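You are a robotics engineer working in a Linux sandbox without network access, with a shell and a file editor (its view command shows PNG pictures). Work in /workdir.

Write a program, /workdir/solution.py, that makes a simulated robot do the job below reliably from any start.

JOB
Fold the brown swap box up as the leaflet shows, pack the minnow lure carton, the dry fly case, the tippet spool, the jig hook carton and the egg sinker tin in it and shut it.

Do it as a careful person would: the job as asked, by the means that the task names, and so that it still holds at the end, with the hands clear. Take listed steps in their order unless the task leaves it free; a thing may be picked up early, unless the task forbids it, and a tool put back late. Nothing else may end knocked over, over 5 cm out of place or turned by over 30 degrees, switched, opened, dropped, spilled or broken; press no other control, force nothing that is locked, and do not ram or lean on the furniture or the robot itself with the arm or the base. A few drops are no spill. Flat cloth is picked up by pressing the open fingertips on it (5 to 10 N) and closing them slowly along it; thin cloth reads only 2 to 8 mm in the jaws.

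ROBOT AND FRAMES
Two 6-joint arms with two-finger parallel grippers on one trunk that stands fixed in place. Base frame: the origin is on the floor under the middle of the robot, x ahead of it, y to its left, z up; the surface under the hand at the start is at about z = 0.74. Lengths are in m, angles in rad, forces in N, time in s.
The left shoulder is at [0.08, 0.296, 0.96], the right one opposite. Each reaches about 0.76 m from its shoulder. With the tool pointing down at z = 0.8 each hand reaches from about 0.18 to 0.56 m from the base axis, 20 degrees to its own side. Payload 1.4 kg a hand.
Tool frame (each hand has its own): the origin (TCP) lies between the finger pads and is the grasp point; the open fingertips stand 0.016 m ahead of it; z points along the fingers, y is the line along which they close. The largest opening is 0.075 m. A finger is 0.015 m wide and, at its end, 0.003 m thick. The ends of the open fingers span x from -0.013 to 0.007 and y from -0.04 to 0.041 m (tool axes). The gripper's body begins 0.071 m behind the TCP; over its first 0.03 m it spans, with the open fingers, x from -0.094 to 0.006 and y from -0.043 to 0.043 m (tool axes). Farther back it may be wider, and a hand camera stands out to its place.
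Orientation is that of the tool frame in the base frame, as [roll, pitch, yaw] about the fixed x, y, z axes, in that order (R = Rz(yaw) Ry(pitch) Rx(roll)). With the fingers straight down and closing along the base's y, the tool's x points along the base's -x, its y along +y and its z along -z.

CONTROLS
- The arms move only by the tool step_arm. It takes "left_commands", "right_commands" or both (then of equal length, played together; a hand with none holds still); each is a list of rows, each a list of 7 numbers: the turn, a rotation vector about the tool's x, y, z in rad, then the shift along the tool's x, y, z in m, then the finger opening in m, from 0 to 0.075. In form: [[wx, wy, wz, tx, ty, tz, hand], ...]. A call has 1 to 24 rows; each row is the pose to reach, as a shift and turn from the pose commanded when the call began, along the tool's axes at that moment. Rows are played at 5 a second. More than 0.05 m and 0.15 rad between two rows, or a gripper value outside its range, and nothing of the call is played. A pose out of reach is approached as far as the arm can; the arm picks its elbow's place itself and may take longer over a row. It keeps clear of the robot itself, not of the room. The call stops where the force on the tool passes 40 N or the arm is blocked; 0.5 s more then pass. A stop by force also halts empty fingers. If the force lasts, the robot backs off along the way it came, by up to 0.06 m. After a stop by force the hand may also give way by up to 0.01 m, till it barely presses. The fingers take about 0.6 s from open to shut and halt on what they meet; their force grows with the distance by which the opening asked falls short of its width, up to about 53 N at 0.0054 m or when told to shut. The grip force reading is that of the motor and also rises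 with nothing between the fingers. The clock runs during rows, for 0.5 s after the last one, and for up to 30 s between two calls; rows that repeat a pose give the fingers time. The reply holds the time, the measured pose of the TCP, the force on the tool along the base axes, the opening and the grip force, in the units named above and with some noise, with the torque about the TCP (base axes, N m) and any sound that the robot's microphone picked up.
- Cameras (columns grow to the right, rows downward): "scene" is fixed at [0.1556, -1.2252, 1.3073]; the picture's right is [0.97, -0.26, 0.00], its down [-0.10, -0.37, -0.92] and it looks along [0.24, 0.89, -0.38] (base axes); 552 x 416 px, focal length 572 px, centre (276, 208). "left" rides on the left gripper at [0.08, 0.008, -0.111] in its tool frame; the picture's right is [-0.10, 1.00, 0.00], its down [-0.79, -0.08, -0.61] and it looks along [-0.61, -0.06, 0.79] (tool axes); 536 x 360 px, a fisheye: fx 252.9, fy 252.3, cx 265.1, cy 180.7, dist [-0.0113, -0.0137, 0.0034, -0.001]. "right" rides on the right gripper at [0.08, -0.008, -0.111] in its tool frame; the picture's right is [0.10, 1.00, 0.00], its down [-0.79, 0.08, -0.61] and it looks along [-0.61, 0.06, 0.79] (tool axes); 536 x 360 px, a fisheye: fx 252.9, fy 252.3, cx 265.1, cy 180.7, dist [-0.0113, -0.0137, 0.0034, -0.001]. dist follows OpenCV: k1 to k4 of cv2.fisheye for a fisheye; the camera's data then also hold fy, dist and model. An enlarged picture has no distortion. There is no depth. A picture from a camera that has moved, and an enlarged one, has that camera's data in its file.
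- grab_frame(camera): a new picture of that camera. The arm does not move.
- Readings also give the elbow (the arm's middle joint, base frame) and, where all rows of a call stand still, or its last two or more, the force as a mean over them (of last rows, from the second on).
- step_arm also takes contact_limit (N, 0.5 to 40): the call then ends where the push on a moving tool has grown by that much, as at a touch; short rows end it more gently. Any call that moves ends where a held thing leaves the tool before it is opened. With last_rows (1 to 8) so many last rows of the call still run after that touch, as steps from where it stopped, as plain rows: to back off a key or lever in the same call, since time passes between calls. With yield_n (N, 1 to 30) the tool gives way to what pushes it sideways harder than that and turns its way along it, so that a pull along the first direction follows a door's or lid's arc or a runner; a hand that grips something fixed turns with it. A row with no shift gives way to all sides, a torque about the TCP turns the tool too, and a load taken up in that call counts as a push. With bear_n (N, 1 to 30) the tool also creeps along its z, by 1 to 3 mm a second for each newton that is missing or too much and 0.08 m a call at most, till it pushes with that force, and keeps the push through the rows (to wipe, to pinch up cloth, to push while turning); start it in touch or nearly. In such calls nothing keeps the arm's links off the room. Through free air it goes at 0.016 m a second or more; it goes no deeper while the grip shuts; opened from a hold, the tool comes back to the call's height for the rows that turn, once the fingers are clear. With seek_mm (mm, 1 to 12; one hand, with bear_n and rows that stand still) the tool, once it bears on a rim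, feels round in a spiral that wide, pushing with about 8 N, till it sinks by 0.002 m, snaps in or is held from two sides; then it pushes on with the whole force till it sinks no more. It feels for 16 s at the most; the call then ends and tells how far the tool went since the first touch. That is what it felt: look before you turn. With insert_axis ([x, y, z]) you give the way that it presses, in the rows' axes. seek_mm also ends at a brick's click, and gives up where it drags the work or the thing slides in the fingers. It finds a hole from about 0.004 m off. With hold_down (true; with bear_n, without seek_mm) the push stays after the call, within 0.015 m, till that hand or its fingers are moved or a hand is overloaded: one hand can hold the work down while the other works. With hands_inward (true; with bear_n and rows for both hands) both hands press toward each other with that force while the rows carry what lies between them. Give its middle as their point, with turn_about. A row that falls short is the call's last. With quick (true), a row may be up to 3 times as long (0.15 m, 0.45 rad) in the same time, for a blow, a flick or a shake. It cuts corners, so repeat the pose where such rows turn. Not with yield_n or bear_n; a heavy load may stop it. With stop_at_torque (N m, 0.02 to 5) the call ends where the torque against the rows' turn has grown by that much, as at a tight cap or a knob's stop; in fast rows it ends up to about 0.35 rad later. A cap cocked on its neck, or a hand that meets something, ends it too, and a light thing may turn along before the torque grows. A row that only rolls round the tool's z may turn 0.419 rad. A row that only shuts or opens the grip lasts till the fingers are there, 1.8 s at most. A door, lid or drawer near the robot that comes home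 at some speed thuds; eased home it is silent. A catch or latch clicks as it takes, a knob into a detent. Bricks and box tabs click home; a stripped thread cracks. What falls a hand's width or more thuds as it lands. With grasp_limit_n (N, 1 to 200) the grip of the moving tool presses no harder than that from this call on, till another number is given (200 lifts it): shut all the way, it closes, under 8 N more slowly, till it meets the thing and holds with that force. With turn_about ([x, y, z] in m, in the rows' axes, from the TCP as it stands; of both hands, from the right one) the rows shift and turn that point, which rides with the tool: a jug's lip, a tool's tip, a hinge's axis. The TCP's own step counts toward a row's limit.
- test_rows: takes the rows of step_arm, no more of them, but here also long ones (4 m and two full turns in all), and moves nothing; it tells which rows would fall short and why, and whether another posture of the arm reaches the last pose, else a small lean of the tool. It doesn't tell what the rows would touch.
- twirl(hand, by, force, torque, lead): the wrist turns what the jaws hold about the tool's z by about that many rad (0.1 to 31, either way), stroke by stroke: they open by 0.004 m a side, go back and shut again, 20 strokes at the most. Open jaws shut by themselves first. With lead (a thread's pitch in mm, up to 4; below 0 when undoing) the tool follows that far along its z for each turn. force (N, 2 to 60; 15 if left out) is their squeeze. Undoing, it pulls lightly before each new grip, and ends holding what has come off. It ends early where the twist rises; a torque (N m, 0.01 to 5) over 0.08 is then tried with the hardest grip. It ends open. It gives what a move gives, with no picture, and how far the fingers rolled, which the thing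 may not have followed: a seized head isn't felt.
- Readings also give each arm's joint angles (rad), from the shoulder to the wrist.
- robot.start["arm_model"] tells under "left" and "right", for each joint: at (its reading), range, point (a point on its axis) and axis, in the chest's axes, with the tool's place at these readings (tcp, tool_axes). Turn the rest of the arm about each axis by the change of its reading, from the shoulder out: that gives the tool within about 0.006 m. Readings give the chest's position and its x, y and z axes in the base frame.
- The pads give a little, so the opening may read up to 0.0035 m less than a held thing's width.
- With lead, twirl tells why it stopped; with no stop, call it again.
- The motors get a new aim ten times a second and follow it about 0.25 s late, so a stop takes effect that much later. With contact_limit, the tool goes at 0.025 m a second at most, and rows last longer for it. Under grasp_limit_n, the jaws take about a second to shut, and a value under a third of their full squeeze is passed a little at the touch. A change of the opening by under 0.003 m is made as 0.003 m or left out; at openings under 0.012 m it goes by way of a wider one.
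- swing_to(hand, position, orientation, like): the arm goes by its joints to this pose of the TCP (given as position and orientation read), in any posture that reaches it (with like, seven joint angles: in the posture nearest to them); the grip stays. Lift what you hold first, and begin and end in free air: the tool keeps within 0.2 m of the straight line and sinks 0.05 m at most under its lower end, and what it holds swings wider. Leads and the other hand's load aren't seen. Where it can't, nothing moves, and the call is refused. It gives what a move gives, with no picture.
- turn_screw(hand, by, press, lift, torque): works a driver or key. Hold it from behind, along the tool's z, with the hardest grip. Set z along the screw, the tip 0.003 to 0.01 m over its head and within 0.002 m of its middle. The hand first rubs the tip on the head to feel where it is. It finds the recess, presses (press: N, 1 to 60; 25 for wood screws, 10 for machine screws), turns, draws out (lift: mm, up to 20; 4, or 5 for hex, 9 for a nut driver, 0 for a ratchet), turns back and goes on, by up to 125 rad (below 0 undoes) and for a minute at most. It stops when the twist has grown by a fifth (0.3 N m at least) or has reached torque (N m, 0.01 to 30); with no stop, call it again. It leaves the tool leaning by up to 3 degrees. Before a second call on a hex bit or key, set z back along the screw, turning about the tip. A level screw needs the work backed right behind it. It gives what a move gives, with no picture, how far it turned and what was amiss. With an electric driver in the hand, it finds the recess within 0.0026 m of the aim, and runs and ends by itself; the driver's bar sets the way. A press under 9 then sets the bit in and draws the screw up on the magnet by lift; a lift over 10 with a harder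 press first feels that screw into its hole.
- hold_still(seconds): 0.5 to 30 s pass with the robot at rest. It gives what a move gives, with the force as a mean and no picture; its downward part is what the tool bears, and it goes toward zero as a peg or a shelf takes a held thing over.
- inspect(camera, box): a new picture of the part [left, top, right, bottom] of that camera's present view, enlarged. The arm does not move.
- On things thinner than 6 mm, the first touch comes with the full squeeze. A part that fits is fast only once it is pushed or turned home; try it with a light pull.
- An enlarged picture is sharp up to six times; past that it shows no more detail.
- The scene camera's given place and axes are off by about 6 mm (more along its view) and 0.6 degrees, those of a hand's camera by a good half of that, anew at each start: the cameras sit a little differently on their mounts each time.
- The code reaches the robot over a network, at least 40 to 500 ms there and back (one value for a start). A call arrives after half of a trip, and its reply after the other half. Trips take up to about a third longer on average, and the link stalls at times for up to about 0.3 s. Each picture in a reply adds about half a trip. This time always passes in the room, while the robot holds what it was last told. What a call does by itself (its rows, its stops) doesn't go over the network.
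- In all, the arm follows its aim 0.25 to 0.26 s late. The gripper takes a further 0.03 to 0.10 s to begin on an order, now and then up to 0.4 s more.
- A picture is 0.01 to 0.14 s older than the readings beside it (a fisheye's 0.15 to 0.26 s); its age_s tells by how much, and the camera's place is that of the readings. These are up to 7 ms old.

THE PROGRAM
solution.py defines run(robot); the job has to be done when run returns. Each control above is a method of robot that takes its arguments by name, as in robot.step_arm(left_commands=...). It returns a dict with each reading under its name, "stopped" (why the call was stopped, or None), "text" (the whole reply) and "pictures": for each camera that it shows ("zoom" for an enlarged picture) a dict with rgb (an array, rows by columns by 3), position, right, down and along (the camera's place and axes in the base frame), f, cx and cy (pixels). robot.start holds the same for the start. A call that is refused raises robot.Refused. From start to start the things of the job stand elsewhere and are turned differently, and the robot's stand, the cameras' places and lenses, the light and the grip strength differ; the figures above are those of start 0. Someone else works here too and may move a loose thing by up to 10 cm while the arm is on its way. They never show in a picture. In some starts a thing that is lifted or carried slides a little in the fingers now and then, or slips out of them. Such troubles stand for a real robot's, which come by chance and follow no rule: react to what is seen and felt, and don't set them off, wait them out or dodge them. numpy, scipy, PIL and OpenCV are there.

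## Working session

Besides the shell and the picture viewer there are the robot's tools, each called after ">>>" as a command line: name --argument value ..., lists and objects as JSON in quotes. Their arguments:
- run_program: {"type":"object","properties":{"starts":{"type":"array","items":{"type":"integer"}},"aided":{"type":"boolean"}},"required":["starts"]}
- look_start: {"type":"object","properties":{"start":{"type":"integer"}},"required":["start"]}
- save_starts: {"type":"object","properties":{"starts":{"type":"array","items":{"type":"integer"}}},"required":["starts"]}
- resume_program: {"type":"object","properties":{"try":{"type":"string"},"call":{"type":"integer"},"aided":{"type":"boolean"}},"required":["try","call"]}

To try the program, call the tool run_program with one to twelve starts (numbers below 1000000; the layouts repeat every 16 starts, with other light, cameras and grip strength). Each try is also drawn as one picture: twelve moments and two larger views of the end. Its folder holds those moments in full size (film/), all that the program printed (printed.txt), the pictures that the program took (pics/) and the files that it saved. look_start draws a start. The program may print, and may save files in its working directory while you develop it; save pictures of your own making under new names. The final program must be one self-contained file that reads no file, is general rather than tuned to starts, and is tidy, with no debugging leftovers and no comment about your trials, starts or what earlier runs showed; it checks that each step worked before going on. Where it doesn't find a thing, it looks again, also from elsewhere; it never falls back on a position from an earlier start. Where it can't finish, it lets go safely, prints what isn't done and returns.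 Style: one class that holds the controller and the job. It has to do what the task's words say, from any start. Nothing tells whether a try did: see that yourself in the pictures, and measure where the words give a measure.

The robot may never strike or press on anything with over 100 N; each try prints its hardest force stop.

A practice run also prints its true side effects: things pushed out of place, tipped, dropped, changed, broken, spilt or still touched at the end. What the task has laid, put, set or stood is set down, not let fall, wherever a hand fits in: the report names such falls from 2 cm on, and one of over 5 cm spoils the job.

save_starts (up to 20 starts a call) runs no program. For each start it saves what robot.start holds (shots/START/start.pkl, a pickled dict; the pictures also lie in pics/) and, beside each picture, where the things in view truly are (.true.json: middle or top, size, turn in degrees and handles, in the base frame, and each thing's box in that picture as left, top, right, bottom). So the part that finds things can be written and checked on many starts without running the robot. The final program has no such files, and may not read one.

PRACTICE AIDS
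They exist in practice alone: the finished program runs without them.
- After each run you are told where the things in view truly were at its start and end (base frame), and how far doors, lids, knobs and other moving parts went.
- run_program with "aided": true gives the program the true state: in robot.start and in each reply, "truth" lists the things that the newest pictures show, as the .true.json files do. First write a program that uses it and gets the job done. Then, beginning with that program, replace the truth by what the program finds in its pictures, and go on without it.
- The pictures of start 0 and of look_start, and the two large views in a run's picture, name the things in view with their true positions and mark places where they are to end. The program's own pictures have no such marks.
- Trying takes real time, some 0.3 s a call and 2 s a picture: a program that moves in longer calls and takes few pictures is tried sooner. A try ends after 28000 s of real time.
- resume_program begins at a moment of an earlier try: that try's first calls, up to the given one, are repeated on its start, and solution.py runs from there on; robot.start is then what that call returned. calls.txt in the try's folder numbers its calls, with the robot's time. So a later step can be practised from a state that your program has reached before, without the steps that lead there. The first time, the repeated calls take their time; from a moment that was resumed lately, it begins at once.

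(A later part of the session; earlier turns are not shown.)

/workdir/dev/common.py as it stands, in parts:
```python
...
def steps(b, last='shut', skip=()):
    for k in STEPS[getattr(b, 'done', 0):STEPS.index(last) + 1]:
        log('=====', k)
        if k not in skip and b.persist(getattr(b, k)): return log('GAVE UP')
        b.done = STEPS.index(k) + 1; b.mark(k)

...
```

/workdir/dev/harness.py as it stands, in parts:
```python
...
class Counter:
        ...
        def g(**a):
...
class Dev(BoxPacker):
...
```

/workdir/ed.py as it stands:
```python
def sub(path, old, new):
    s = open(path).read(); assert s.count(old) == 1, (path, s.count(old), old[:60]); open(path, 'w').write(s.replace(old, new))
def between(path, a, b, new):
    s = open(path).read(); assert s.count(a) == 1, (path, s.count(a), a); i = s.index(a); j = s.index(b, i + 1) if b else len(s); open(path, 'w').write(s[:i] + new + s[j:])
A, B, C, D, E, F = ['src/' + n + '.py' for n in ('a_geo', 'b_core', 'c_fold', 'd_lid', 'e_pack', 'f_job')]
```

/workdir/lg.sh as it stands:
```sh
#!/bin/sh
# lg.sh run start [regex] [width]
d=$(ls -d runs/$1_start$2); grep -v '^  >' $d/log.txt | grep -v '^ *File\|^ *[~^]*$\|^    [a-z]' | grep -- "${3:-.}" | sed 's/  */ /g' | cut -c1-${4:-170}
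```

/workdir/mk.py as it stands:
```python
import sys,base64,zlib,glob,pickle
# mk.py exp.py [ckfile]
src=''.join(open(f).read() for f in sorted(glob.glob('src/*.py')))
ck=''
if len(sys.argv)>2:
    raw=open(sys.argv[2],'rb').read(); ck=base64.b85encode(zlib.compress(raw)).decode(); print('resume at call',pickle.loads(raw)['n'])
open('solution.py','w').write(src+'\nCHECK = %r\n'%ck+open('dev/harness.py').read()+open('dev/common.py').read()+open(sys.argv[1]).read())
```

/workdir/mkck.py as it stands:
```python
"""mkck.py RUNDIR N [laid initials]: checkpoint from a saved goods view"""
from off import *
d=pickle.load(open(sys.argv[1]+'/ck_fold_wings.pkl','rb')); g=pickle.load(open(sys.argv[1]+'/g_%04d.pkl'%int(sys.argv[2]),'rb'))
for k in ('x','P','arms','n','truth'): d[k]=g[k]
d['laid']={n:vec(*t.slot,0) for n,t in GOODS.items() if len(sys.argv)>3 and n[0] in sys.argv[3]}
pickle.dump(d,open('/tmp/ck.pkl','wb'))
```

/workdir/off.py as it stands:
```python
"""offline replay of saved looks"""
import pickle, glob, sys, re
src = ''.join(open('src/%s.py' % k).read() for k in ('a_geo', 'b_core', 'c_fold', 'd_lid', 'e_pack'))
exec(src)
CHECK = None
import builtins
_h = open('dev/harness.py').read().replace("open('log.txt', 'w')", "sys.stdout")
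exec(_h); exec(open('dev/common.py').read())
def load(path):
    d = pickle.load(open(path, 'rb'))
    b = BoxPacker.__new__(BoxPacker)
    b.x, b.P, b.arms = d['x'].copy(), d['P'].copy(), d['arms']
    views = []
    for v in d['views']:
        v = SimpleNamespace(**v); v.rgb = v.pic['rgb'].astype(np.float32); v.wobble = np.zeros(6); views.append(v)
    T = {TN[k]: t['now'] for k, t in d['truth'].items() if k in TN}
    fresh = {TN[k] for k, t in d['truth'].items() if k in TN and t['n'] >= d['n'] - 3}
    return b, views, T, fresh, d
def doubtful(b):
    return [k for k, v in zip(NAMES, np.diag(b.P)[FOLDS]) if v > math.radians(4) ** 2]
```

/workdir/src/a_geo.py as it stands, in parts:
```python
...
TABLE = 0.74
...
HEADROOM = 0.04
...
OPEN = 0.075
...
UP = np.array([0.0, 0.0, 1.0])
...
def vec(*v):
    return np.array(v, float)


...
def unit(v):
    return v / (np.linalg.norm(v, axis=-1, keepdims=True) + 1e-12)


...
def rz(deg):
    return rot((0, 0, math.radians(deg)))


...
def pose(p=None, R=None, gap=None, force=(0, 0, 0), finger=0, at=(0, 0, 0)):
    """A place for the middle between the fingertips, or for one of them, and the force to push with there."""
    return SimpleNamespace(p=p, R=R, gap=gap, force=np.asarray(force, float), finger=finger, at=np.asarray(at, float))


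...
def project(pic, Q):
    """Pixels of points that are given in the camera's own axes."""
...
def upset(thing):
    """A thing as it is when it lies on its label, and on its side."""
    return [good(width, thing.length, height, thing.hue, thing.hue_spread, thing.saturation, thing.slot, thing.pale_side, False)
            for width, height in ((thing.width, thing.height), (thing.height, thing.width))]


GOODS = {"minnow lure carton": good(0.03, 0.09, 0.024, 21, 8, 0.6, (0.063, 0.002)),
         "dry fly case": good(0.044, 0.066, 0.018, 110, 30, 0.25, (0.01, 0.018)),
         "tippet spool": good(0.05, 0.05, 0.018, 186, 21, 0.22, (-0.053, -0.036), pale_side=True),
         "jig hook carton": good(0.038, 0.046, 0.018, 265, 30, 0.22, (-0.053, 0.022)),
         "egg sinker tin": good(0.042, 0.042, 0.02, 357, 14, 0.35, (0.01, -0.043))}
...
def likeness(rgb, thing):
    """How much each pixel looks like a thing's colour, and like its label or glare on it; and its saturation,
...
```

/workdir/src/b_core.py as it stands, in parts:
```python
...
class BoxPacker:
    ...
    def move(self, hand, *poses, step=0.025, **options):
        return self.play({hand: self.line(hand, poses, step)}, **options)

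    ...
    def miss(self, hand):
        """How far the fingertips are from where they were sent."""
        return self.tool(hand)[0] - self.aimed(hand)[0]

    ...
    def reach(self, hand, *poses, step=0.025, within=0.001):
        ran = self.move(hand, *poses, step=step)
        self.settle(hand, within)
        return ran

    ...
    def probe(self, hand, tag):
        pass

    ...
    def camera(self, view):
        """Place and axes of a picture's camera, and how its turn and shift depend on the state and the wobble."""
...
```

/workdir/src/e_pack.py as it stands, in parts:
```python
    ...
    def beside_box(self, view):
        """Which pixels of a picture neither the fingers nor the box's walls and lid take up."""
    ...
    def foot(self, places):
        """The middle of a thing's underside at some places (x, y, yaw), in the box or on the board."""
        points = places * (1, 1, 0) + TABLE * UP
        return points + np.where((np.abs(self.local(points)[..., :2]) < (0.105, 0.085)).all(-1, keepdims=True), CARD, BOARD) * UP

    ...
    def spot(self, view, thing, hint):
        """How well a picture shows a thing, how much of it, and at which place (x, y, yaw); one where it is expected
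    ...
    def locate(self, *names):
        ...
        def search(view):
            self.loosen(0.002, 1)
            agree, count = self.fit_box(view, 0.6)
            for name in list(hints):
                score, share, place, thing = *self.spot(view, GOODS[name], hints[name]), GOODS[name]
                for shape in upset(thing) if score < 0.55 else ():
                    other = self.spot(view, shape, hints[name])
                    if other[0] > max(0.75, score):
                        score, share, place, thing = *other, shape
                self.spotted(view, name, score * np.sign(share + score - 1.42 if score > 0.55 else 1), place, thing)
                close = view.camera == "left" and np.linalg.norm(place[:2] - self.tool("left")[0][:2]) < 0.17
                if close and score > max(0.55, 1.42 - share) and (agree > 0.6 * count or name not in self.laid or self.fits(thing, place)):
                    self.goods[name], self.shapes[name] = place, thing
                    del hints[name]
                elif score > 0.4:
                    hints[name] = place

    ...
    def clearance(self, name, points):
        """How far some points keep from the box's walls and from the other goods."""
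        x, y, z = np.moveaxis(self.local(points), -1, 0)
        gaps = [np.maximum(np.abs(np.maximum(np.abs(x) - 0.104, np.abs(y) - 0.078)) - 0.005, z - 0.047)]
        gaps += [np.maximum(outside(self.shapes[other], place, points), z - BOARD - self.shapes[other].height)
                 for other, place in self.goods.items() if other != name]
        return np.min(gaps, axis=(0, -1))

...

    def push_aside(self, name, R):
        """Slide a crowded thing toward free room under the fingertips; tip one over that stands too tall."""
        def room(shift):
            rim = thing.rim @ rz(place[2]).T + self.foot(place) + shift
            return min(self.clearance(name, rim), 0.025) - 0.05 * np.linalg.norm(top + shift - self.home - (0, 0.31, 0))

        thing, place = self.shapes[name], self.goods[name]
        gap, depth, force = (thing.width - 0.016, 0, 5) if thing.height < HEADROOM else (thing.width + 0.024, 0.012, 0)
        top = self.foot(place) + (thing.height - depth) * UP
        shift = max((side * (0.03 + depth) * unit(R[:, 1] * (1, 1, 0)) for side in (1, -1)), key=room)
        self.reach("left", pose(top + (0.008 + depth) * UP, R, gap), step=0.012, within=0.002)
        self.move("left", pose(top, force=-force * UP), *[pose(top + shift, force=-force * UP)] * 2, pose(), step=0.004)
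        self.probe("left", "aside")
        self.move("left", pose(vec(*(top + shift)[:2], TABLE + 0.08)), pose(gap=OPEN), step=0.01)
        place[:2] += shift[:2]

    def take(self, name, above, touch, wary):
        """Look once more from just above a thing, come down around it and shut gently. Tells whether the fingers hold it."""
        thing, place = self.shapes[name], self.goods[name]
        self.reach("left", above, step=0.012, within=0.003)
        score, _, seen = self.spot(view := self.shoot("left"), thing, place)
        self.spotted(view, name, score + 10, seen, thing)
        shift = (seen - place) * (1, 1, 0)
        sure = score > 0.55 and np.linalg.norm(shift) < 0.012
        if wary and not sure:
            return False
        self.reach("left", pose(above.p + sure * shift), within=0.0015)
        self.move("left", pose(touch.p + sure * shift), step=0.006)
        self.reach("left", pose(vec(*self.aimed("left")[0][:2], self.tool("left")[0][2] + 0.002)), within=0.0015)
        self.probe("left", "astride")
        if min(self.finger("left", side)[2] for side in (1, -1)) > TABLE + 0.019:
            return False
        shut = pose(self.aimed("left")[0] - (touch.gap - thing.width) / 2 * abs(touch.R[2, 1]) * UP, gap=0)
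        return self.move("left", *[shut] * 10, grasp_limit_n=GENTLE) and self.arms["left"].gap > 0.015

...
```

>>> resume_program --try "058_start43" --call 653 --aided true

```text
start 43: the program ran to its end; ended at 1890 s after 408 calls; force stops 0; side effects: none; picture: runs/059_start43/film.png
truly, at the start (base frame, m): brown swap box middle [0.4, -0.19, 0.741], turned -180.0 degrees; minnow lure carton middle [0.505, 0.13, 0.76], turned -90.0 degrees; brown swap box inside top [0.4, -0.192, 0.743], turned -180.0 degrees; dry fly case middle [0.42, 0.17, 0.757], turned -90.0 degrees; tippet spool middle [0.506, 0.03, 0.756], turned -71.0 degrees; jig hook carton middle [0.42, 0.078, 0.757], turned -90.0 degrees; egg sinker tin middle [0.351, 0.072, 0.758], turned -84.0 degrees; swap goods board middle [0.4, 0.13, 0.744], turned -90.0 degrees; brown swap box front wall middle [0.4, -0.087, 0.741], turned to -0.0 degrees (shut 90.0, open 0.0); brown swap box right side middle [0.277, -0.19, 0.741], turned to 0.0 degrees (shut 90.0, open 0.0); brown swap box wall top middle [0.4, -0.062, 0.741], turned to -0.0 degrees (shut 90.0, open 0.0); brown swap box right front ear middle [0.277, -0.085, 0.741], turned to -0.0 degrees (shut 90.0, open 0.0); brown swap box inner wall middle [0.4, -0.038, 0.741], turned to 0.0 degrees (shut 90.0, open 0.0); brown swap box back wall middle [0.4, -0.294, 0.741], turned to -0.0 degrees (shut 90.0, open 0.0); brown swap box right back ear middle [0.277, -0.293, 0.741], turned to 0.0 degrees (shut 90.0, open 0.0); brown swap box left side middle [0.523, -0.19, 0.741], turned to 0.0 degrees (shut 90.0, open 0.0)
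truly, at the end (base frame, m): brown swap box middle [0.388, -0.183, 0.741], turned 170.0 degrees; minnow lure carton middle [0.451, -0.192, 0.755], turned -100.0 degrees; brown swap box inside top [0.387, -0.185, 0.743], turned 170.0 degrees; dry fly case middle [0.397, 0.162, 0.77], turned -92.0 degrees; tippet spool middle [0.333, -0.198, 0.752], turned -74.0 degrees; jig hook carton middle [0.342, -0.138, 0.752], turned -101.0 degrees; egg sinker tin middle [0.393, -0.226, 0.753], turned -84.0 degrees; brown swap box lid flap middle [0.357, -0.363, 0.915], turned to 64.2 degrees (shut 90.0, open 0.0); brown swap box lid middle [0.361, -0.335, 0.834], turned to 23.2 degrees (shut 90.0, open 0.0); brown swap box right lid wing middle [0.267, -0.306, 0.845], turned to 87.9 degrees (shut 90.0, open 0.0); brown swap box left lid wing middle [0.46, -0.339, 0.845], turned to 87.9 degrees (shut 90.0, open 0.0); brown swap box back wall middle [0.371, -0.281, 0.755], turned to 37.1 degrees (shut 90.0, open 0.0); brown swap box right back ear middle [0.298, -0.246, 0.763], turned to 92.8 degrees (shut 90.0, open 0.0); brown swap box right side middle [0.287, -0.166, 0.763], turned to 89.7 degrees (shut 90.0, open 0.0); swap goods board middle [0.4, 0.13, 0.744], turned -90.0 degrees; brown swap box left side middle [0.488, -0.201, 0.763], turned to 88.7 degrees (shut 90.0, open 0.0)
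truly, parts that move: brown swap box front wall turns from 90 (shut) to 0 (open) degrees: -0 at the start, -0.2 to 90.9 on the way, 89.4 at the end; brown swap box right side turns from 90 (shut) to 0 (open) degrees: 0 at the start, 0 to 140 on the way, 89.7 at the end; brown swap box wall top turns from 90 (shut) to 0 (open) degrees: -0 at the start, -0 to 97 on the way, 80.4 at the end; brown swap box right front ear turns from 90 (shut) to 0 (open) degrees: -0 at the start, -11.9 to 155.3 on the way, 89.5 at the end; brown swap box inner wall turns from 90 (shut) to 0 (open) degrees: 0 at the start, 0 to 108 on the way, 98.5 at the end; brown swap box back wall turns from 90 (shut) to 0 (open) degrees: -0 at the start, -0.1 to 90.7 on the way, 37.1 at the end; brown swap box right back ear turns from 90 (shut) to 0 (open) degrees: 0 at the start, -11.9 to 155.4 on the way, 92.8 at the end; brown swap box left side turns from 90 (shut) to 0 (open) degrees: 0 at the start, 0 to 145.2 on the way, 88.7 at the end
```

```bash
cd /workdir; sh lg.sh 059 43 . 130 | sed 's/ left t [0-9.]*//; s/ miss.*F / F /' | head -50; cat /tmp/t40.txt | grep -v 'z770\|z762' | head -40
```

```text
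===== pack
 look 0656 0.81 lead 25 d 0 1 0 at 383 -185 -10 back 44/37 lid 14/?
 spot 658 l minnow 0.70 [-4. -9.] 0 [66. -4.]
 spot 658 l dry fl 0.10 [-38. -13.] -27 [-46. 337.]
 spot 658 l tippet 1.00 [-7. -3.] 0 [-53. -25.]
 spot 658 l jig ho 0.98 [-8. -3.] -1 [-55. 36.]
 spot 658 l egg si 1.04 [-6. -5.] 0 [ 12. -44.]
 spot 661 l dry fl UPSET 0.044 0.90 [-9. -0.] -4 [-20. 354.]
 spot 664 l dry fl 0.45 [-24. -8.] -2 [-27. 341.]
 spot 667 l dry fl UPSET 0.044 0.94 [-9. -2.] -2 [-14. 350.]
# 670 aside tip [-55.3 338. 39.5] F [ 4.1 1.3 -0.2] gap 0.0429 grip 0.0
 spot 673 l dry fl 0.43 [-20. -4.] 6 [-58. 339.]
 spot 676 l dry fl UPSET 0.044 0.93 [-9. -3.] -4 [-47. 341.]
 spot 679 l dry fl 0.37 [10. 1.] 76 [-26. 347.]
 spot 682 l dry fl UPSET 0.044 0.89 [-9. -2.] -0 [-44. 340.]
# 686 aside tip [ -5.8 352.1 36.7] F [-4.1 -0.3 0.7] gap 0.0429 grip 0.1
 spot 689 l dry fl 0.42 [-37. -16.] -88 [-43. 329.]
 spot 692 l dry fl UPSET 0.044 0.86 [-9. -2.] 0 [-18. 346.]
 spot 695 l dry fl 0.46 [-24. -0.] 2 [-36. 344.]
 spot 698 l dry fl UPSET 0.044 0.90 [-11. 5.] 2 [-24. 350.]
# 701 aside tip [-64.7 339.9 38.2] F [ 3.8 -0.5 -0.6] gap 0.0429 grip 0.0
 spot 704 l dry fl 0.44 [-21. -4.] 6 [-56. 334.]
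 spot 707 l dry fl UPSET 0.044 0.92 [-9. -3.] 1 [-44. 337.]
 spot 710 l dry fl 0.43 [-22. -3.] 4 [-56. 334.]
 spot 713 l dry fl UPSET 0.044 0.88 [-9. -2.] 0 [-43. 336.]
# 718 aside tip [ -4.4 349.2 37.3] F [-4.8 0.6 0.1] gap 0.0429 grip 0.1
 spot 721 l dry fl 0.34 [ 2. -3.] -2 [ -9. 346.]
 spot 724 l dry fl 0.41 [ 3. -10.] 0 [ -8. 339.]
 spot 727 l dry fl UPSET 0.044 1.03 [-9. 3.] 0 [-30. 348.]
 spot 730 l dry fl 0.45 [-23. -3.] 1 [-44. 339.]
 spot 733 l dry fl UPSET 0.044 0.92 [-10. -3.] -3 [-31. 342.]
# 736 aside tip [-73.2 330.1 37.4] F [ 3.7 0.7 -1.1] gap 0.0429 grip 0.1
 spot 739 l dry fl 0.42 [-20. -5.] 4 [-69. 334.]
 spot 742 l dry fl UPSET 0.044 0.92 [-8. -5.] 0 [-58. 336.]
 spot 745 l dry fl 0.42 [-21. -3.] 3 [-68. 335.]
 spot 748 l dry fl UPSET 0.044 0.92 [-8. -4.] -0 [-55. 335.]
# 751 aside tip [-16.2 348.2 37.4] F [-3.5 -0.7 0.4] gap 0.0429 grip 0.0
 spot 754 l dry fl 0.36 [ 4. -2.] 2 [-17. 345.]
 spot 757 l dry fl 0.37 [-33. -26.] -84 [-50. 317.]
 spot 760 l dry fl UPSET 0.044 1.01 [-9. 2.] -1 [-36. 345.]
 spot 763 l dry fl 0.44 [-24. -6.] 1 [-48. 334.]
 spot 766 l dry fl UPSET 0.044 0.91 [-8. -2.] -3 [-33. 341.]
# 769 aside tip [-75.7 332.7 37.6] F [ 3.8 0. -1.1] gap 0.0429 grip 0.0
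 spot 772 l dry fl 0.43 [-19. -4.] 8 [-67. 334.]
 spot 775 l dry fl UPSET 0.044 0.92 [-10. -4.] -4 [-59. 336.]
 remark TROUBLE the dry fly case does not go in
 look 0780 0.75 lead 128 d 3 -0 -1 at 381 -181 -9 back 43/37 lid 15/23
 look 0784 0.75 lead 18 d -3 3 0 at 378 -179 -9 back 42/37 lid 16/23
 spot 786 l minnow 0.54 [-11. 8.] 6 [65. 4.]
 spot 786 l dry fl 0.39 [15. 6.] 88 [-32. 347.]
058_start32/g_0503 l min z760 0.43 0.1 [-151.  -87.] | 0.62 0.6 [-35.  10.] | 0.62 0.5 [-41.  11.]
058_start35/g_0494 l tip z757 0.20 1.0 [  11. -192.] | 0.57 1.0 [ 193. -484.] | 0.21 0.9 [  91. -137.]
058_start35/g_0602 l min z755 0.22 0.4 [19. -9.] | 0.53 1.0 [-251.  -44.] | 0.56 1.0 [-250.  -42.]
058_start35/g_0633 l tip z752 0.43 0.3 [9. 1.] | 0.40 0.3 [ 2. -3.] | 0.57 0.3 [ -7. 137.]
058_start35/g_0662 l tip z752 0.47 1.0 [262. 214.] | 0.63 1.0 [219. -93.] | 0.10 0.4 [281.  21.]
058_start36/g_0495 l egg z755 0.36 1.0 [3. 1.] | 0.63 1.0 [16. 13.] | 0.32 1.0 [9. 3.]
058_start38/g_0484 l tip z757 0.42 0.7 [ 268. -284.] | 0.62 0.7 [ 234. -462.] | 0.63 1.0 [ -16. -214.]
058_start38/g_0487 l tip z757 0.42 1.0 [ 303. -324.] | 0.61 1.0 [  18. -188.] | 0.71 1.0 [  48. -162.]
058_start38/g_0490 l tip z757 0.37 1.0 [ 284. -524.] | 0.58 1.0 [ 244. -215.] | 0.64 1.0 [ 189. -212.]
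058_start38/g_0497 l tip z757 0.20 1.0 [  46. -176.] | 0.67 1.0 [  44. -177.] | 0.52 1.0 [ 232. -163.]
058_start38/g_0520 l tip z757 0.39 0.5 [ 303. -269.] | 0.60 0.5 [ 282. -577.] | 0.55 0.6 [ 240. -245.]
058_start38/g_0543 l tip z757 0.29 1.0 [ 282. -468.] | 0.67 0.4 [  18. -227.] | 0.78 0.6 [  45. -219.]
058_start38/g_0546 l tip z757 0.39 0.6 [ 301. -262.] | 0.65 1.0 [  10. -212.] | 0.81 1.0 [  11. -212.]
058_start38/g_0578 l tip z752 0.38 1.0 [264. 187.] | 0.66 1.0 [-16. 181.] | 0.72 1.0 [ 22. 208.]
058_start38/g_0602 l tip z752 0.29 0.4 [272. 147.] | 0.73 1.0 [  1. 209.] | 0.50 1.0 [236. 144.]
058_start38/g_0628 l tip z752 0.37 0.1 [ 1. -1.] | 0.64 1.0 [-27. 158.] | 0.77 1.0 [-20. 161.]
058_start41/g_0673 l min z755 0.25 1.0 [-270. -220.] | 0.50 0.0 [-338. -268.] | 0.63 0.7 [-336. -297.]
058_start42/g_0694 l min z755 0.39 0.2 [ 14. -11.] | 0.57 1.0 [-315.   -1.] | 0.62 1.0 [-313.   19.]
058_start45/g_0498 l egg z757 0.39 0.2 [ 1. -1.] | 0.39 0.2 [ 1. -1.] | 0.60 0.0 [ -8. -53.]
058_start45/g_0547 l min z755 0.34 1.0 [3. 5.] | 0.55 0.0 [-252. -249.] | 0.59 0.0 [-225. -206.]
058_start46/g_0632 s tip z757 0.40 1.0 [ 213. -143.] | 0.63 1.0 [ 179. -151.] | 0.15 0.9 [-122. -377.]
058_start46/g_0696 l tip z757 0.22 0.3 [-66. -58.] | 0.58 0.5 [-63. -71.] | 0.60 0.5 [-34. -70.]
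058_start46/g_0728 l tip z752 0.37 1.0 [351. -64.] | 0.58 1.0 [ 125. -182.] | 0.57 1.0 [184. 181.]
058_start46/g_0734 l tip z752 0.36 1.0 [ 354. -172.] | 0.57 1.0 [ 129. -180.] | 0.13 0.5 [103. 111.]
058_start46/g_0808 l tip z752 0.47 0.4 [6. 1.] | 0.56 0.5 [ 83. 143.] | 0.66 0.8 [ 55. 169.]
```

```bash
cd /workdir && cat > t41.py <<'E'
"""t41.py RUN/START/N:initial:shape ... : detector on one view (shape 0 upright, 1 upside down, 2 side)"""
from off import *
tiles=[]
for a in sys.argv[1:]:
    k,i,j=a.split(':'); r,s,n=k.split('/'); b,views,T,fresh,d=load('runs/%s_start%s/g_%04d.pkl'%(r,s,int(n))); v=views[0]; b.home=d['home']; b.goods={}
    name=[g for g in GOODS if g[0]==i][0]; t=d['truth'][name]; off=b.x[:2]-d['truth']['brown swap box']['centre'][:2]
    th=([GOODS[name]]+upset(GOODS[name]))[int(j)]
    sc,sh,pl=b.spot(v,th,vec(*(t['centre'][:2]+off),t['yaw']-90)); print(a,round(sc,2),round(sh,2),((pl[:2]-t['centre'][:2]-off)*1e3).round())
    eye,ax,_=b.camera(v); im=np.ascontiguousarray(v.pic['rgb'][:,:,::-1])
    for p in np.r_[th.rim,th.rim+th.height*UP,th.label[:10]]@rz(pl[2]).T+b.foot(pl): cv2.circle(im,tuple(project(v.pic,(p-eye)@ax).round().astype(int)),1,(255,0,0),-1)
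    lk=(np.clip(likeness(v.rgb,th),0,1)*255).astype(np.uint8); lk[~b.beside_box(v)]=80
    tiles.append(np.vstack([im[:240,100:436],lk[:240,100:436]]))
cv2.imwrite('v/a.jpg',np.hstack(tiles))
E
python3 t41.py 058/43/656:d:2 059/43/664:d:2 059/43/673:d:2 059/43/679:d:2
```

```text
058/43/656:d:2 0.33 1.0 [-7.  1.]
059/43/664:d:2 0.35 1.0 [-3. -1.]
059/43/673:d:2 0.33 1.0 [ 1. -2.]
059/43/679:d:2 0.33 1.0 [-7. -3.]
```

View /workdir/v/a.jpg

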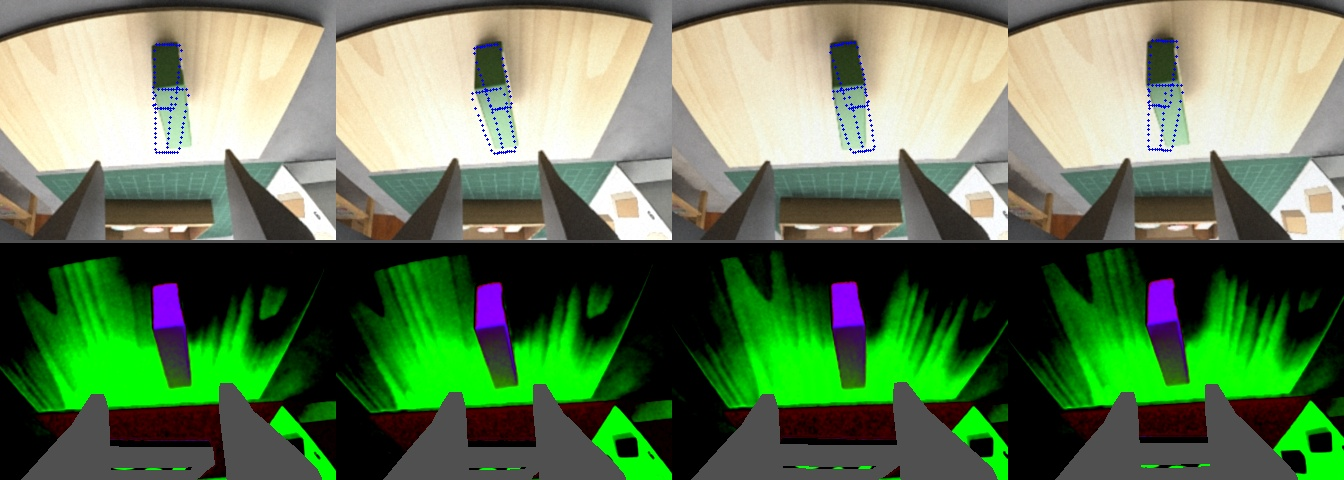

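```bash
cd /workdir && cat > /tmp/e.py <<'E'
from ed import *
sub(E,'if other[0] > max(0.75, score):','if other[0] > max(0.85, score):')
between(E,'    def push_aside(self','    def take(self','''    def push_aside(self, name, R):
        """Slide a crowded thing toward free room under the fingertips; tip one that stands too tall with a rising push."""
        def room(shift):
            rim = thing.rim @ rz(place[2]).T + self.foot(place) + shift
            return min(self.clearance(name, rim), 0.025) - 0.05 * np.linalg.norm(top + shift - self.home - (0, 0.31, 0))

        thing, place = self.shapes[name], self.goods[name]
        gap, depth, force = (thing.width - 0.016, 0, 5) if thing.height < HEADROOM else (thing.width + 0.02, 0.028, 0)
        top = self.foot(place) + thing.height * UP
        shift = max((side * (0.03 + depth / 2) * unit(R[:, 1] * (1, 1, 0)) for side in (1, -1)), key=room)
        self.reach("left", pose(top + 0.008 * UP, R, gap), step=0.012, within=0.002)
        self.move("left", *[pose(top + way - share * depth * UP, force=-force * UP) for way, share in ((0, 1), (0, 1), (shift, 0.2), (shift, 0.2))],
                  pose(), step=0.004)
        self.probe("left", "aside")
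        self.move("left", pose(vec(*(top + shift)[:2], TABLE + 0.08)), pose(gap=OPEN), step=0.01)
        place[:2] += shift[:2]

''')
E
PYTHONPATH=. python3 /tmp/e.py; cat > exp/f3.py <<'E'
SNAPS = ()
def main(b):
    b.persist = lambda step: step()
    steps(b, 'pack')
E
python3 mk.py exp/f3.py /tmp/ck.pkl
```

```text
resume at call 653
```

>>> resume_program --try "058_start43" --call 653 --aided true

```text
start 43: the program ran to its end; ended at 1338 s after 78 calls; force stops 0; side effects: none; picture: runs/060_start43/film.png
truly, at the start (base frame, m): brown swap box middle [0.4, -0.19, 0.741], turned -180.0 degrees; minnow lure carton middle [0.505, 0.13, 0.76], turned -90.0 degrees; brown swap box inside top [0.4, -0.192, 0.743], turned -180.0 degrees; dry fly case middle [0.42, 0.17, 0.757], turned -90.0 degrees; tippet spool middle [0.506, 0.03, 0.756], turned -71.0 degrees; jig hook carton middle [0.42, 0.078, 0.757], turned -90.0 degrees; egg sinker tin middle [0.351, 0.072, 0.758], turned -84.0 degrees; swap goods board middle [0.4, 0.13, 0.744], turned -90.0 degrees; brown swap box front wall middle [0.4, -0.087, 0.741], turned to -0.0 degrees (shut 90.0, open 0.0); brown swap box right side middle [0.277, -0.19, 0.741], turned to 0.0 degrees (shut 90.0, open 0.0); brown swap box wall top middle [0.4, -0.062, 0.741], turned to -0.0 degrees (shut 90.0, open 0.0); brown swap box right front ear middle [0.277, -0.085, 0.741], turned to -0.0 degrees (shut 90.0, open 0.0); brown swap box inner wall middle [0.4, -0.038, 0.741], turned to 0.0 degrees (shut 90.0, open 0.0); brown swap box back wall middle [0.4, -0.294, 0.741], turned to -0.0 degrees (shut 90.0, open 0.0); brown swap box right back ear middle [0.277, -0.293, 0.741], turned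 to 0.0 degrees (shut 90.0, open 0.0); brown swap box left side middle [0.523, -0.19, 0.741], turned to 0.0 degrees (shut 90.0, open 0.0)
truly, at the end (base frame, m): brown swap box middle [0.387, -0.183, 0.741], turned 170.0 degrees; minnow lure carton middle [0.45, -0.192, 0.755], turned -100.0 degrees; brown swap box inside top [0.387, -0.185, 0.743], turned 170.0 degrees; dry fly case middle [0.403, -0.163, 0.752], turned -99.0 degrees; tippet spool middle [0.333, -0.198, 0.752], turned -74.0 degrees; jig hook carton middle [0.342, -0.138, 0.752], turned -101.0 degrees; egg sinker tin middle [0.393, -0.226, 0.753], turned -84.0 degrees; brown swap box wall top middle [0.401, -0.106, 0.785], turned to 80.4 degrees (shut 90.0, open 0.0); brown swap box inner wall middle [0.4, -0.11, 0.765], turned to 98.5 degrees (shut 90.0, open 0.0); brown swap box front wall middle [0.401, -0.103, 0.763], turned to 89.4 degrees (shut 90.0, open 0.0); brown swap box left side middle [0.488, -0.201, 0.763], turned to 88.7 degrees (shut 90.0, open 0.0); brown swap box right front ear middle [0.327, -0.093, 0.763], turned to 89.5 degrees (shut 90.0, open 0.0); brown swap box lid flap middle [0.356, -0.363, 0.915], turned to 64.2 degrees (shut 90.0, open 0.0); brown swap box right side middle [0.287, -0.166, 0.763], turned to 89.7 degrees (shut 90.0, open 0.0); brown swap box left back ear middle [0.45, -0.273, 0.763], turned to 89.9 degrees (shut 90.0, open 0.0); brown swap box back wall middle [0.37, -0.281, 0.755], turned to 37.1 degrees (shut 90.0, open 0.0)
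truly, parts that move: brown swap box front wall turns from 90 (shut) to 0 (open) degrees: -0 at the start, -0 to 89.4 on the way, 89.4 at the end; brown swap box right side turns from 90 (shut) to 0 (open) degrees: 0 at the start, 0 to 89.7 on the way, 89.7 at the end; brown swap box wall top turns from 90 (shut) to 0 (open) degrees: -0 at the start, -0 to 80.4 on the way, 80.4 at the end; brown swap box right front ear turns from 90 (shut) to 0 (open) degrees: -0 at the start, -0 to 89.5 on the way, 89.5 at the end; brown swap box inner wall turns from 90 (shut) to 0 (open) degrees: 0 at the start, 0 to 98.5 on the way, 98.5 at the end; brown swap box back wall turns from 90 (shut) to 0 (open) degrees: -0 at the start, -0 to 37.1 on the way, 37.1 at the end; brown swap box right back ear turns from 90 (shut) to 0 (open) degrees: 0 at the start, 0 to 92.8 on the way, 92.8 at the end; brown swap box left side turns from 90 (shut) to 0 (open) degrees: 0 at the start, 0 to 88.7 on the way, 88.7 at the end
 call last):
  File "solution.py", line 2282, in run
    main(b)
    ~~~~^^^
  File "solution.py", line 2317, in main
    steps(b, 'pack')
    ~~~~~^^^^^^^^^^^
  File "solution.py", line 2304, in steps
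    b.done = STEPS.index(k) + 1; b.mark(k)
                                 ~~~~~~^^^
  File "solution.py", line 2239, in mark
    pickle.dump(d, open('ck_%s.pkl' % name, 'wb')); log('MARK', name, s.robot.n, s.robot.t, 'real %.0f cpu %.0f' % (time.time() - T0, time.process_time()))
    ~~~~~~~~~~~^^^^^^^^^^^^^^^^^^^^^^^^^^^^^^^^^^^
AttributeError: Can't get local object 'main.<locals>.<lambda>'
```

```bash
cd /workdir && cat > lp.sh <<'E'
#!/bin/sh
sh lg.sh $1 $2 . 150 | sed -n '/== pack/,/== shut/p' | sed 's/ left t [0-9.]*//; s/ miss.*F / F /; s/ grip .*//; s/^ spot//'
E
sh lp.sh 060 43 | head -50
```

```text
===== pack
 look 0656 0.86 lead 30 d 0 1 0 at 383 -185 -9 back 43/37 lid 14/?
 658 l minnow 0.69 [-4. -9.] 2 [66. -5.]
 658 l dry fl 0.10 [-38. -13.] -27 [-45. 337.]
 658 l tippet 1.06 [-6. -3.] 0 [-52. -24.]
 658 l jig ho 0.98 [-8. -2.] -0 [-55. 37.]
 658 l egg si 1.04 [-5. -5.] 0 [ 12. -44.]
 661 l dry fl UPSET 0.044 0.91 [-9. -0.] -2 [-19. 354.]
 664 l dry fl 0.47 [-23. -4.] -1 [-36. 345.]
 667 l dry fl UPSET 0.044 0.92 [-10. 5.] 0 [-25. 357.]
# 673 aside tip [-67.6 344.1 44.7] F [ 4.8 0.6 -1.4] gap 0.0381
 676 l dry fl 0.40 [-17. -7.] 11 [-46. 337.]
 679 l dry fl 0.33 [-27. -29.] -88 [-53. 313.]
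 682 l dry fl UPSET 0.044 0.88 [-9. 1.] 0 [-39. 344.]
 685 l dry fl 0.44 [-23. -3.] 0 [-53. 336.]
 688 l dry fl UPSET 0.044 0.92 [-10. 4.] 0 [-42. 345.]
# 694 aside tip [-84.9 328.4 45.7] F [ 3.9 -0.2 -0.4] gap 0.0383
 697 l dry fl 0.67 [-6. -1.] 7 [-82. 324.]
 700 l dry fl 0.71 [-11. -3.] -4 [-87. 323.]
 703 l dry fl 0.72 [-5. -1.] 6 [-79. 325.]
 706 l dry fl 0.69 [-11. -3.] -2 [-86. 323.]
 709 l dry fl 10.63 [-3. -3.] 8 [-79. 324.]
# 718 astride tip [-80.6 324.4 11.3] F [-3.3 1.5 0.9] gap 0.0721
# 719 grasp tip [-79.4 324.2 10.6] F [-3.3 1.3 2.3] gap 0.044
 look 0722 0.86 280/326 d 6 3 -1 at 384 -179 -10 
# 724 laid tip [ 9.4 14.4 6.1] F [ 2.3 -2.5 3.7] gap 0.044
 728 l dry fl 0.73 [-3. 0.] 0 [14. 24.]
 730 l minnow 0.64 [-4. -1.] 3 [65. 1.]
 730 l dry fl 0.71 [-4. -2.] -0 [14. 22.]
 730 l tippet 1.04 [-5. -1.] 0 [-51. -24.]
 730 l jig ho 0.83 [-7. -3.] 2 [-53. 35.]
 730 l egg si 0.85 [-6. -4.] 0 [ 13. -44.]
Traceback (most recent call last):
AttributeError: Can't get local object 'main.<locals>.<lambda>'
```

```bash
cd /workdir && cat > /tmp/e.py <<'E'
from ed import *
sub(E,'(0.03 + depth / 2)','(0.03 + 0.75 * depth)')
E
PYTHONPATH=. python3 /tmp/e.py; cat > exp/f3.py <<'E'
SNAPS = ()
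Dev.persist = lambda s, step: step()
def main(b):
    steps(b, 'pack')
E
python3 mkck.py runs/058_start43 536; python3 mk.py exp/f3.py /tmp/ck.pkl
```

```text
resume at call 536
```

>>> resume_program --try "058_start43" --call 536 --aided true

```text
start 43: the program ran to its end; ended at 1305 s after 176 calls; force stops 0; side effects: none; picture: runs/061_start43/film.png
truly, at the start (base frame, m): brown swap box middle [0.4, -0.19, 0.741], turned -180.0 degrees; minnow lure carton middle [0.505, 0.13, 0.76], turned -90.0 degrees; brown swap box inside top [0.4, -0.192, 0.743], turned -180.0 degrees; dry fly case middle [0.42, 0.17, 0.757], turned -90.0 degrees; tippet spool middle [0.506, 0.03, 0.756], turned -71.0 degrees; jig hook carton middle [0.42, 0.078, 0.757], turned -90.0 degrees; egg sinker tin middle [0.351, 0.072, 0.758], turned -84.0 degrees; swap goods board middle [0.4, 0.13, 0.744], turned -90.0 degrees; brown swap box front wall middle [0.4, -0.087, 0.741], turned to -0.0 degrees (shut 90.0, open 0.0); brown swap box right side middle [0.277, -0.19, 0.741], turned to 0.0 degrees (shut 90.0, open 0.0); brown swap box wall top middle [0.4, -0.062, 0.741], turned to -0.0 degrees (shut 90.0, open 0.0); brown swap box right front ear middle [0.277, -0.085, 0.741], turned to -0.0 degrees (shut 90.0, open 0.0); brown swap box inner wall middle [0.4, -0.038, 0.741], turned to 0.0 degrees (shut 90.0, open 0.0); brown swap box back wall middle [0.4, -0.294, 0.741], turned to -0.0 degrees (shut 90.0, open 0.0); brown swap box right back ear middle [0.277, -0.293, 0.741], turned to 0.0 degrees (shut 90.0, open 0.0); brown swap box left side middle [0.523, -0.19, 0.741], turned to 0.0 degrees (shut 90.0, open 0.0)
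truly, at the end (base frame, m): brown swap box middle [0.388, -0.187, 0.741], turned 171.0 degrees; minnow lure carton middle [0.452, -0.191, 0.755], turned -99.0 degrees; brown swap box inside top [0.388, -0.189, 0.743], turned 171.0 degrees; dry fly case middle [0.397, -0.17, 0.752], turned -98.0 degrees; tippet spool middle [0.331, -0.214, 0.752], turned -72.0 degrees; jig hook carton middle [0.338, -0.151, 0.752], turned -98.0 degrees; egg sinker tin middle [0.392, -0.231, 0.753], turned -84.0 degrees; brown swap box left side middle [0.489, -0.203, 0.763], turned to 88.7 degrees (shut 90.0, open 0.0); brown swap box wall top middle [0.401, -0.11, 0.785], turned to 80.4 degrees (shut 90.0, open 0.0); brown swap box inner wall middle [0.4, -0.113, 0.765], turned to 98.5 degrees (shut 90.0, open 0.0); brown swap box front wall middle [0.402, -0.106, 0.763], turned to 89.4 degrees (shut 90.0, open 0.0); brown swap box left back ear middle [0.453, -0.277, 0.763], turned to 89.9 degrees (shut 90.0, open 0.0); brown swap box lid flap middle [0.36, -0.367, 0.915], turned to 64.2 degrees (shut 90.0, open 0.0); brown swap box back wall middle [0.373, -0.285, 0.755], turned to 37.2 degrees (shut 90.0, open 0.0); brown swap box left lid wing middle [0.462, -0.342, 0.845], turned to 87.9 degrees (shut 90.0, open 0.0); brown swap box right front ear middle [0.327, -0.098, 0.763], turned to 89.5 degrees (shut 90.0, open 0.0)
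truly, parts that move: brown swap box front wall turns from 90 (shut) to 0 (open) degrees: -0 at the start, -0.2 to 90.9 on the way, 89.4 at the end; brown swap box right side turns from 90 (shut) to 0 (open) degrees: 0 at the start, 0 to 140 on the way, 89.7 at the end; brown swap box wall top turns from 90 (shut) to 0 (open) degrees: -0 at the start, -0 to 97 on the way, 80.4 at the end; brown swap box right front ear turns from 90 (shut) to 0 (open) degrees: -0 at the start, -11.9 to 155.3 on the way, 89.5 at the end; brown swap box inner wall turns from 90 (shut) to 0 (open) degrees: 0 at the start, 0 to 108 on the way, 98.5 at the end; brown swap box back wall turns from 90 (shut) to 0 (open) degrees: -0 at the start, -0.1 to 90.7 on the way, 37.2 at the end; brown swap box right back ear turns from 90 (shut) to 0 (open) degrees: 0 at the start, -11.9 to 155.4 on the way, 92.8 at the end; brown swap box left side turns from 90 (shut) to 0 (open) degrees: 0 at the start, 0 to 145.2 on the way, 88.7 at the end
```

```bash
cd /workdir && sh lp.sh 061 43 | head -70
```

```text
===== pack
 look 0539 0.80 lead 2 d 1 2 0 at 382 -178 -8 back 48/? lid 8/23
 look 0543 0.81 lead 54 d -1 -5 -1 at 382 -182 -10 back 40/37 lid 19/?
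 545 l minnow 0.10 [ 15. -52.] -20 [ 48. 310.]
 545 l dry fl 0.10 [-27. -16.] -20 [-43. 334.]
 545 l tippet 0.10 [-24. -20.] 0 [ 68. 207.]
 545 l jig ho 0.10 [-21. -21.] -22 [-22. 239.]
 545 l egg si 0.10 [-25. -18.] 0 [-94. 224.]
 548 l minnow 0.48 [-10. 40.] 4 [ 7. 397.]
 548 l dry fl 0.78 [-10. 2.] 1 [-30. 354.]
 548 l tippet 0.73 [-9. 2.] 0 [ 79. 231.]
 548 l jig ho 0.52 [-10. -4.] 1 [-14. 258.]
 548 l egg si 0.74 [-7. 1.] 0 [-79. 246.]
 551 l minnow 0.75 [-10. 2.] 1 [ 16. 355.]
 551 l jig ho 0.73 [-10. -1.] 0 [-12. 257.]
 554 l minnow 0.64 [-9. 2.] -1 [ 10. 355.]
# 556 aside tip [ 30.3 355.7 33.2] F [-5.6 -0.2 2.1] gap 0.014
 559 l minnow 0.60 [-10. -0.] -2 [ 29. 354.]
 562 l dry fl 0.72 [-9. -1.] -1 [-32. 347.]
 565 l dry fl 10.66 [-7. 1.] 7 [-31. 350.]
# 571 astride tip [-32.3 348.5 10.5] F [ 1.5 0.5 -1.7] gap 0.0718
# 572 grasp tip [-33.4 350.5 9.6] F [ 3.1 -0.4 -0.2] gap 0.0437
 look 0575 0.89 251/283 d 1 -3 1 at 382 -182 -9 
# 582 laid tip [ 6.6 17.8 7.2] F [-0.9 1.7 2.9] gap 0.0437
 586 l dry fl 0.76 [-6. -2.] -0 [ 7. 16.]
 589 l tippet 0.82 [-7. -5.] 0 [ 81. 223.]
 596 l tippet 10.81 [-7. -2.] 0 [ 81. 226.]
# 609 astride tip [ 77.4 226.1 8.9] F [ 2.9 -1.6 -2.4] gap 0.0748
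# 610 grasp tip [ 81.6 226.3 11.9] F [ 0. -0.4 0.5] gap 0.0494
 look 0612 0.91 241/264 d 2 1 -1 at 384 -181 -10 
# 619 laid tip [-54.4 -44.3 11.3] F [-1.6 1.3 5.1] gap 0.0494
 623 l tippet 1.07 [-8. -3.] 0 [-54. -39.]
 626 l jig ho 0.80 [-10. -1.] -4 [-14. 263.]
 633 l jig ho 10.78 [-7. -3.] 3 [-11. 262.]
# 639 astride tip [-12.6 262.5 10.5] F [-5.6 3.2 0.2] gap 0.0664
# 640 grasp tip [-10.8 261.7 9.8] F [-0.6 -0.2 0.9] gap 0.0373
 look 0642 0.91 229/251 d -1 -1 0 at 382 -186 -9 
# 647 laid tip [-56.1 24.5 7.1] F [-0.7 1.1 3.6] gap 0.0373
 651 l jig ho 0.89 [-4. 0.] -1 [-55. 29.]
 654 l egg si 0.81 [-7. -1.] 0 [-75. 249.]
 659 l egg si 10.86 [-9. -4.] 0 [-77. 246.]
# 665 astride tip [-78.7 245.9 12.5] F [-1. 1.6 -1.3] gap 0.0702
# 666 grasp tip [-79.2 246.2 12.3] F [ 2.5 -1.3 -0.2] gap 0.041
 look 0669 0.91 240/265 d -1 -1 -1 at 382 -187 -9 
# 676 laid tip [ 9.6 -44.1 11.9] F [-0.1 0. 4.1] gap 0.0413
 680 l egg si 0.92 [-6. -2.] 0 [ 9. -45.]
 683 l minnow 0.58 [-7. 1.] 3 [ 41. 361.]
 688 l minnow 10.59 [-7. -0.] 6 [ 41. 360.]
# 694 astride tip [ 39.8 360.4 9.9] F [ 0.9 -0.5 -3.3] gap 0.0583
# 695 grasp tip [ 43.4 358.9 10.9] F [2.7 0.7 0.6] gap 0.0292
 look 0698 0.91 240/265 d 0 -1 -0 at 382 -187 -9 
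# 705 laid tip [62.9 3.7 10.2] F [ 4. -3.6 4.1] gap 0.0292
 709 l minnow 0.66 [ -3. -12.] -0 [65. -6.]
 711 l minnow 0.64 [ -3. -12.] -0 [65. -6.]
 711 l dry fl 0.78 [-6. 0.] -1 [ 4. 18.]
 711 l tippet 1.00 [-3. -1.] 0 [-53. -36.]
 711 l jig ho 0.97 [-6. -1.] 1 [-58. 27.]
 711 l egg si 0.85 [-4. -2.] 0 [ 10. -44.]
MARK pack 712 1305.3 real 1655 cpu 14
```

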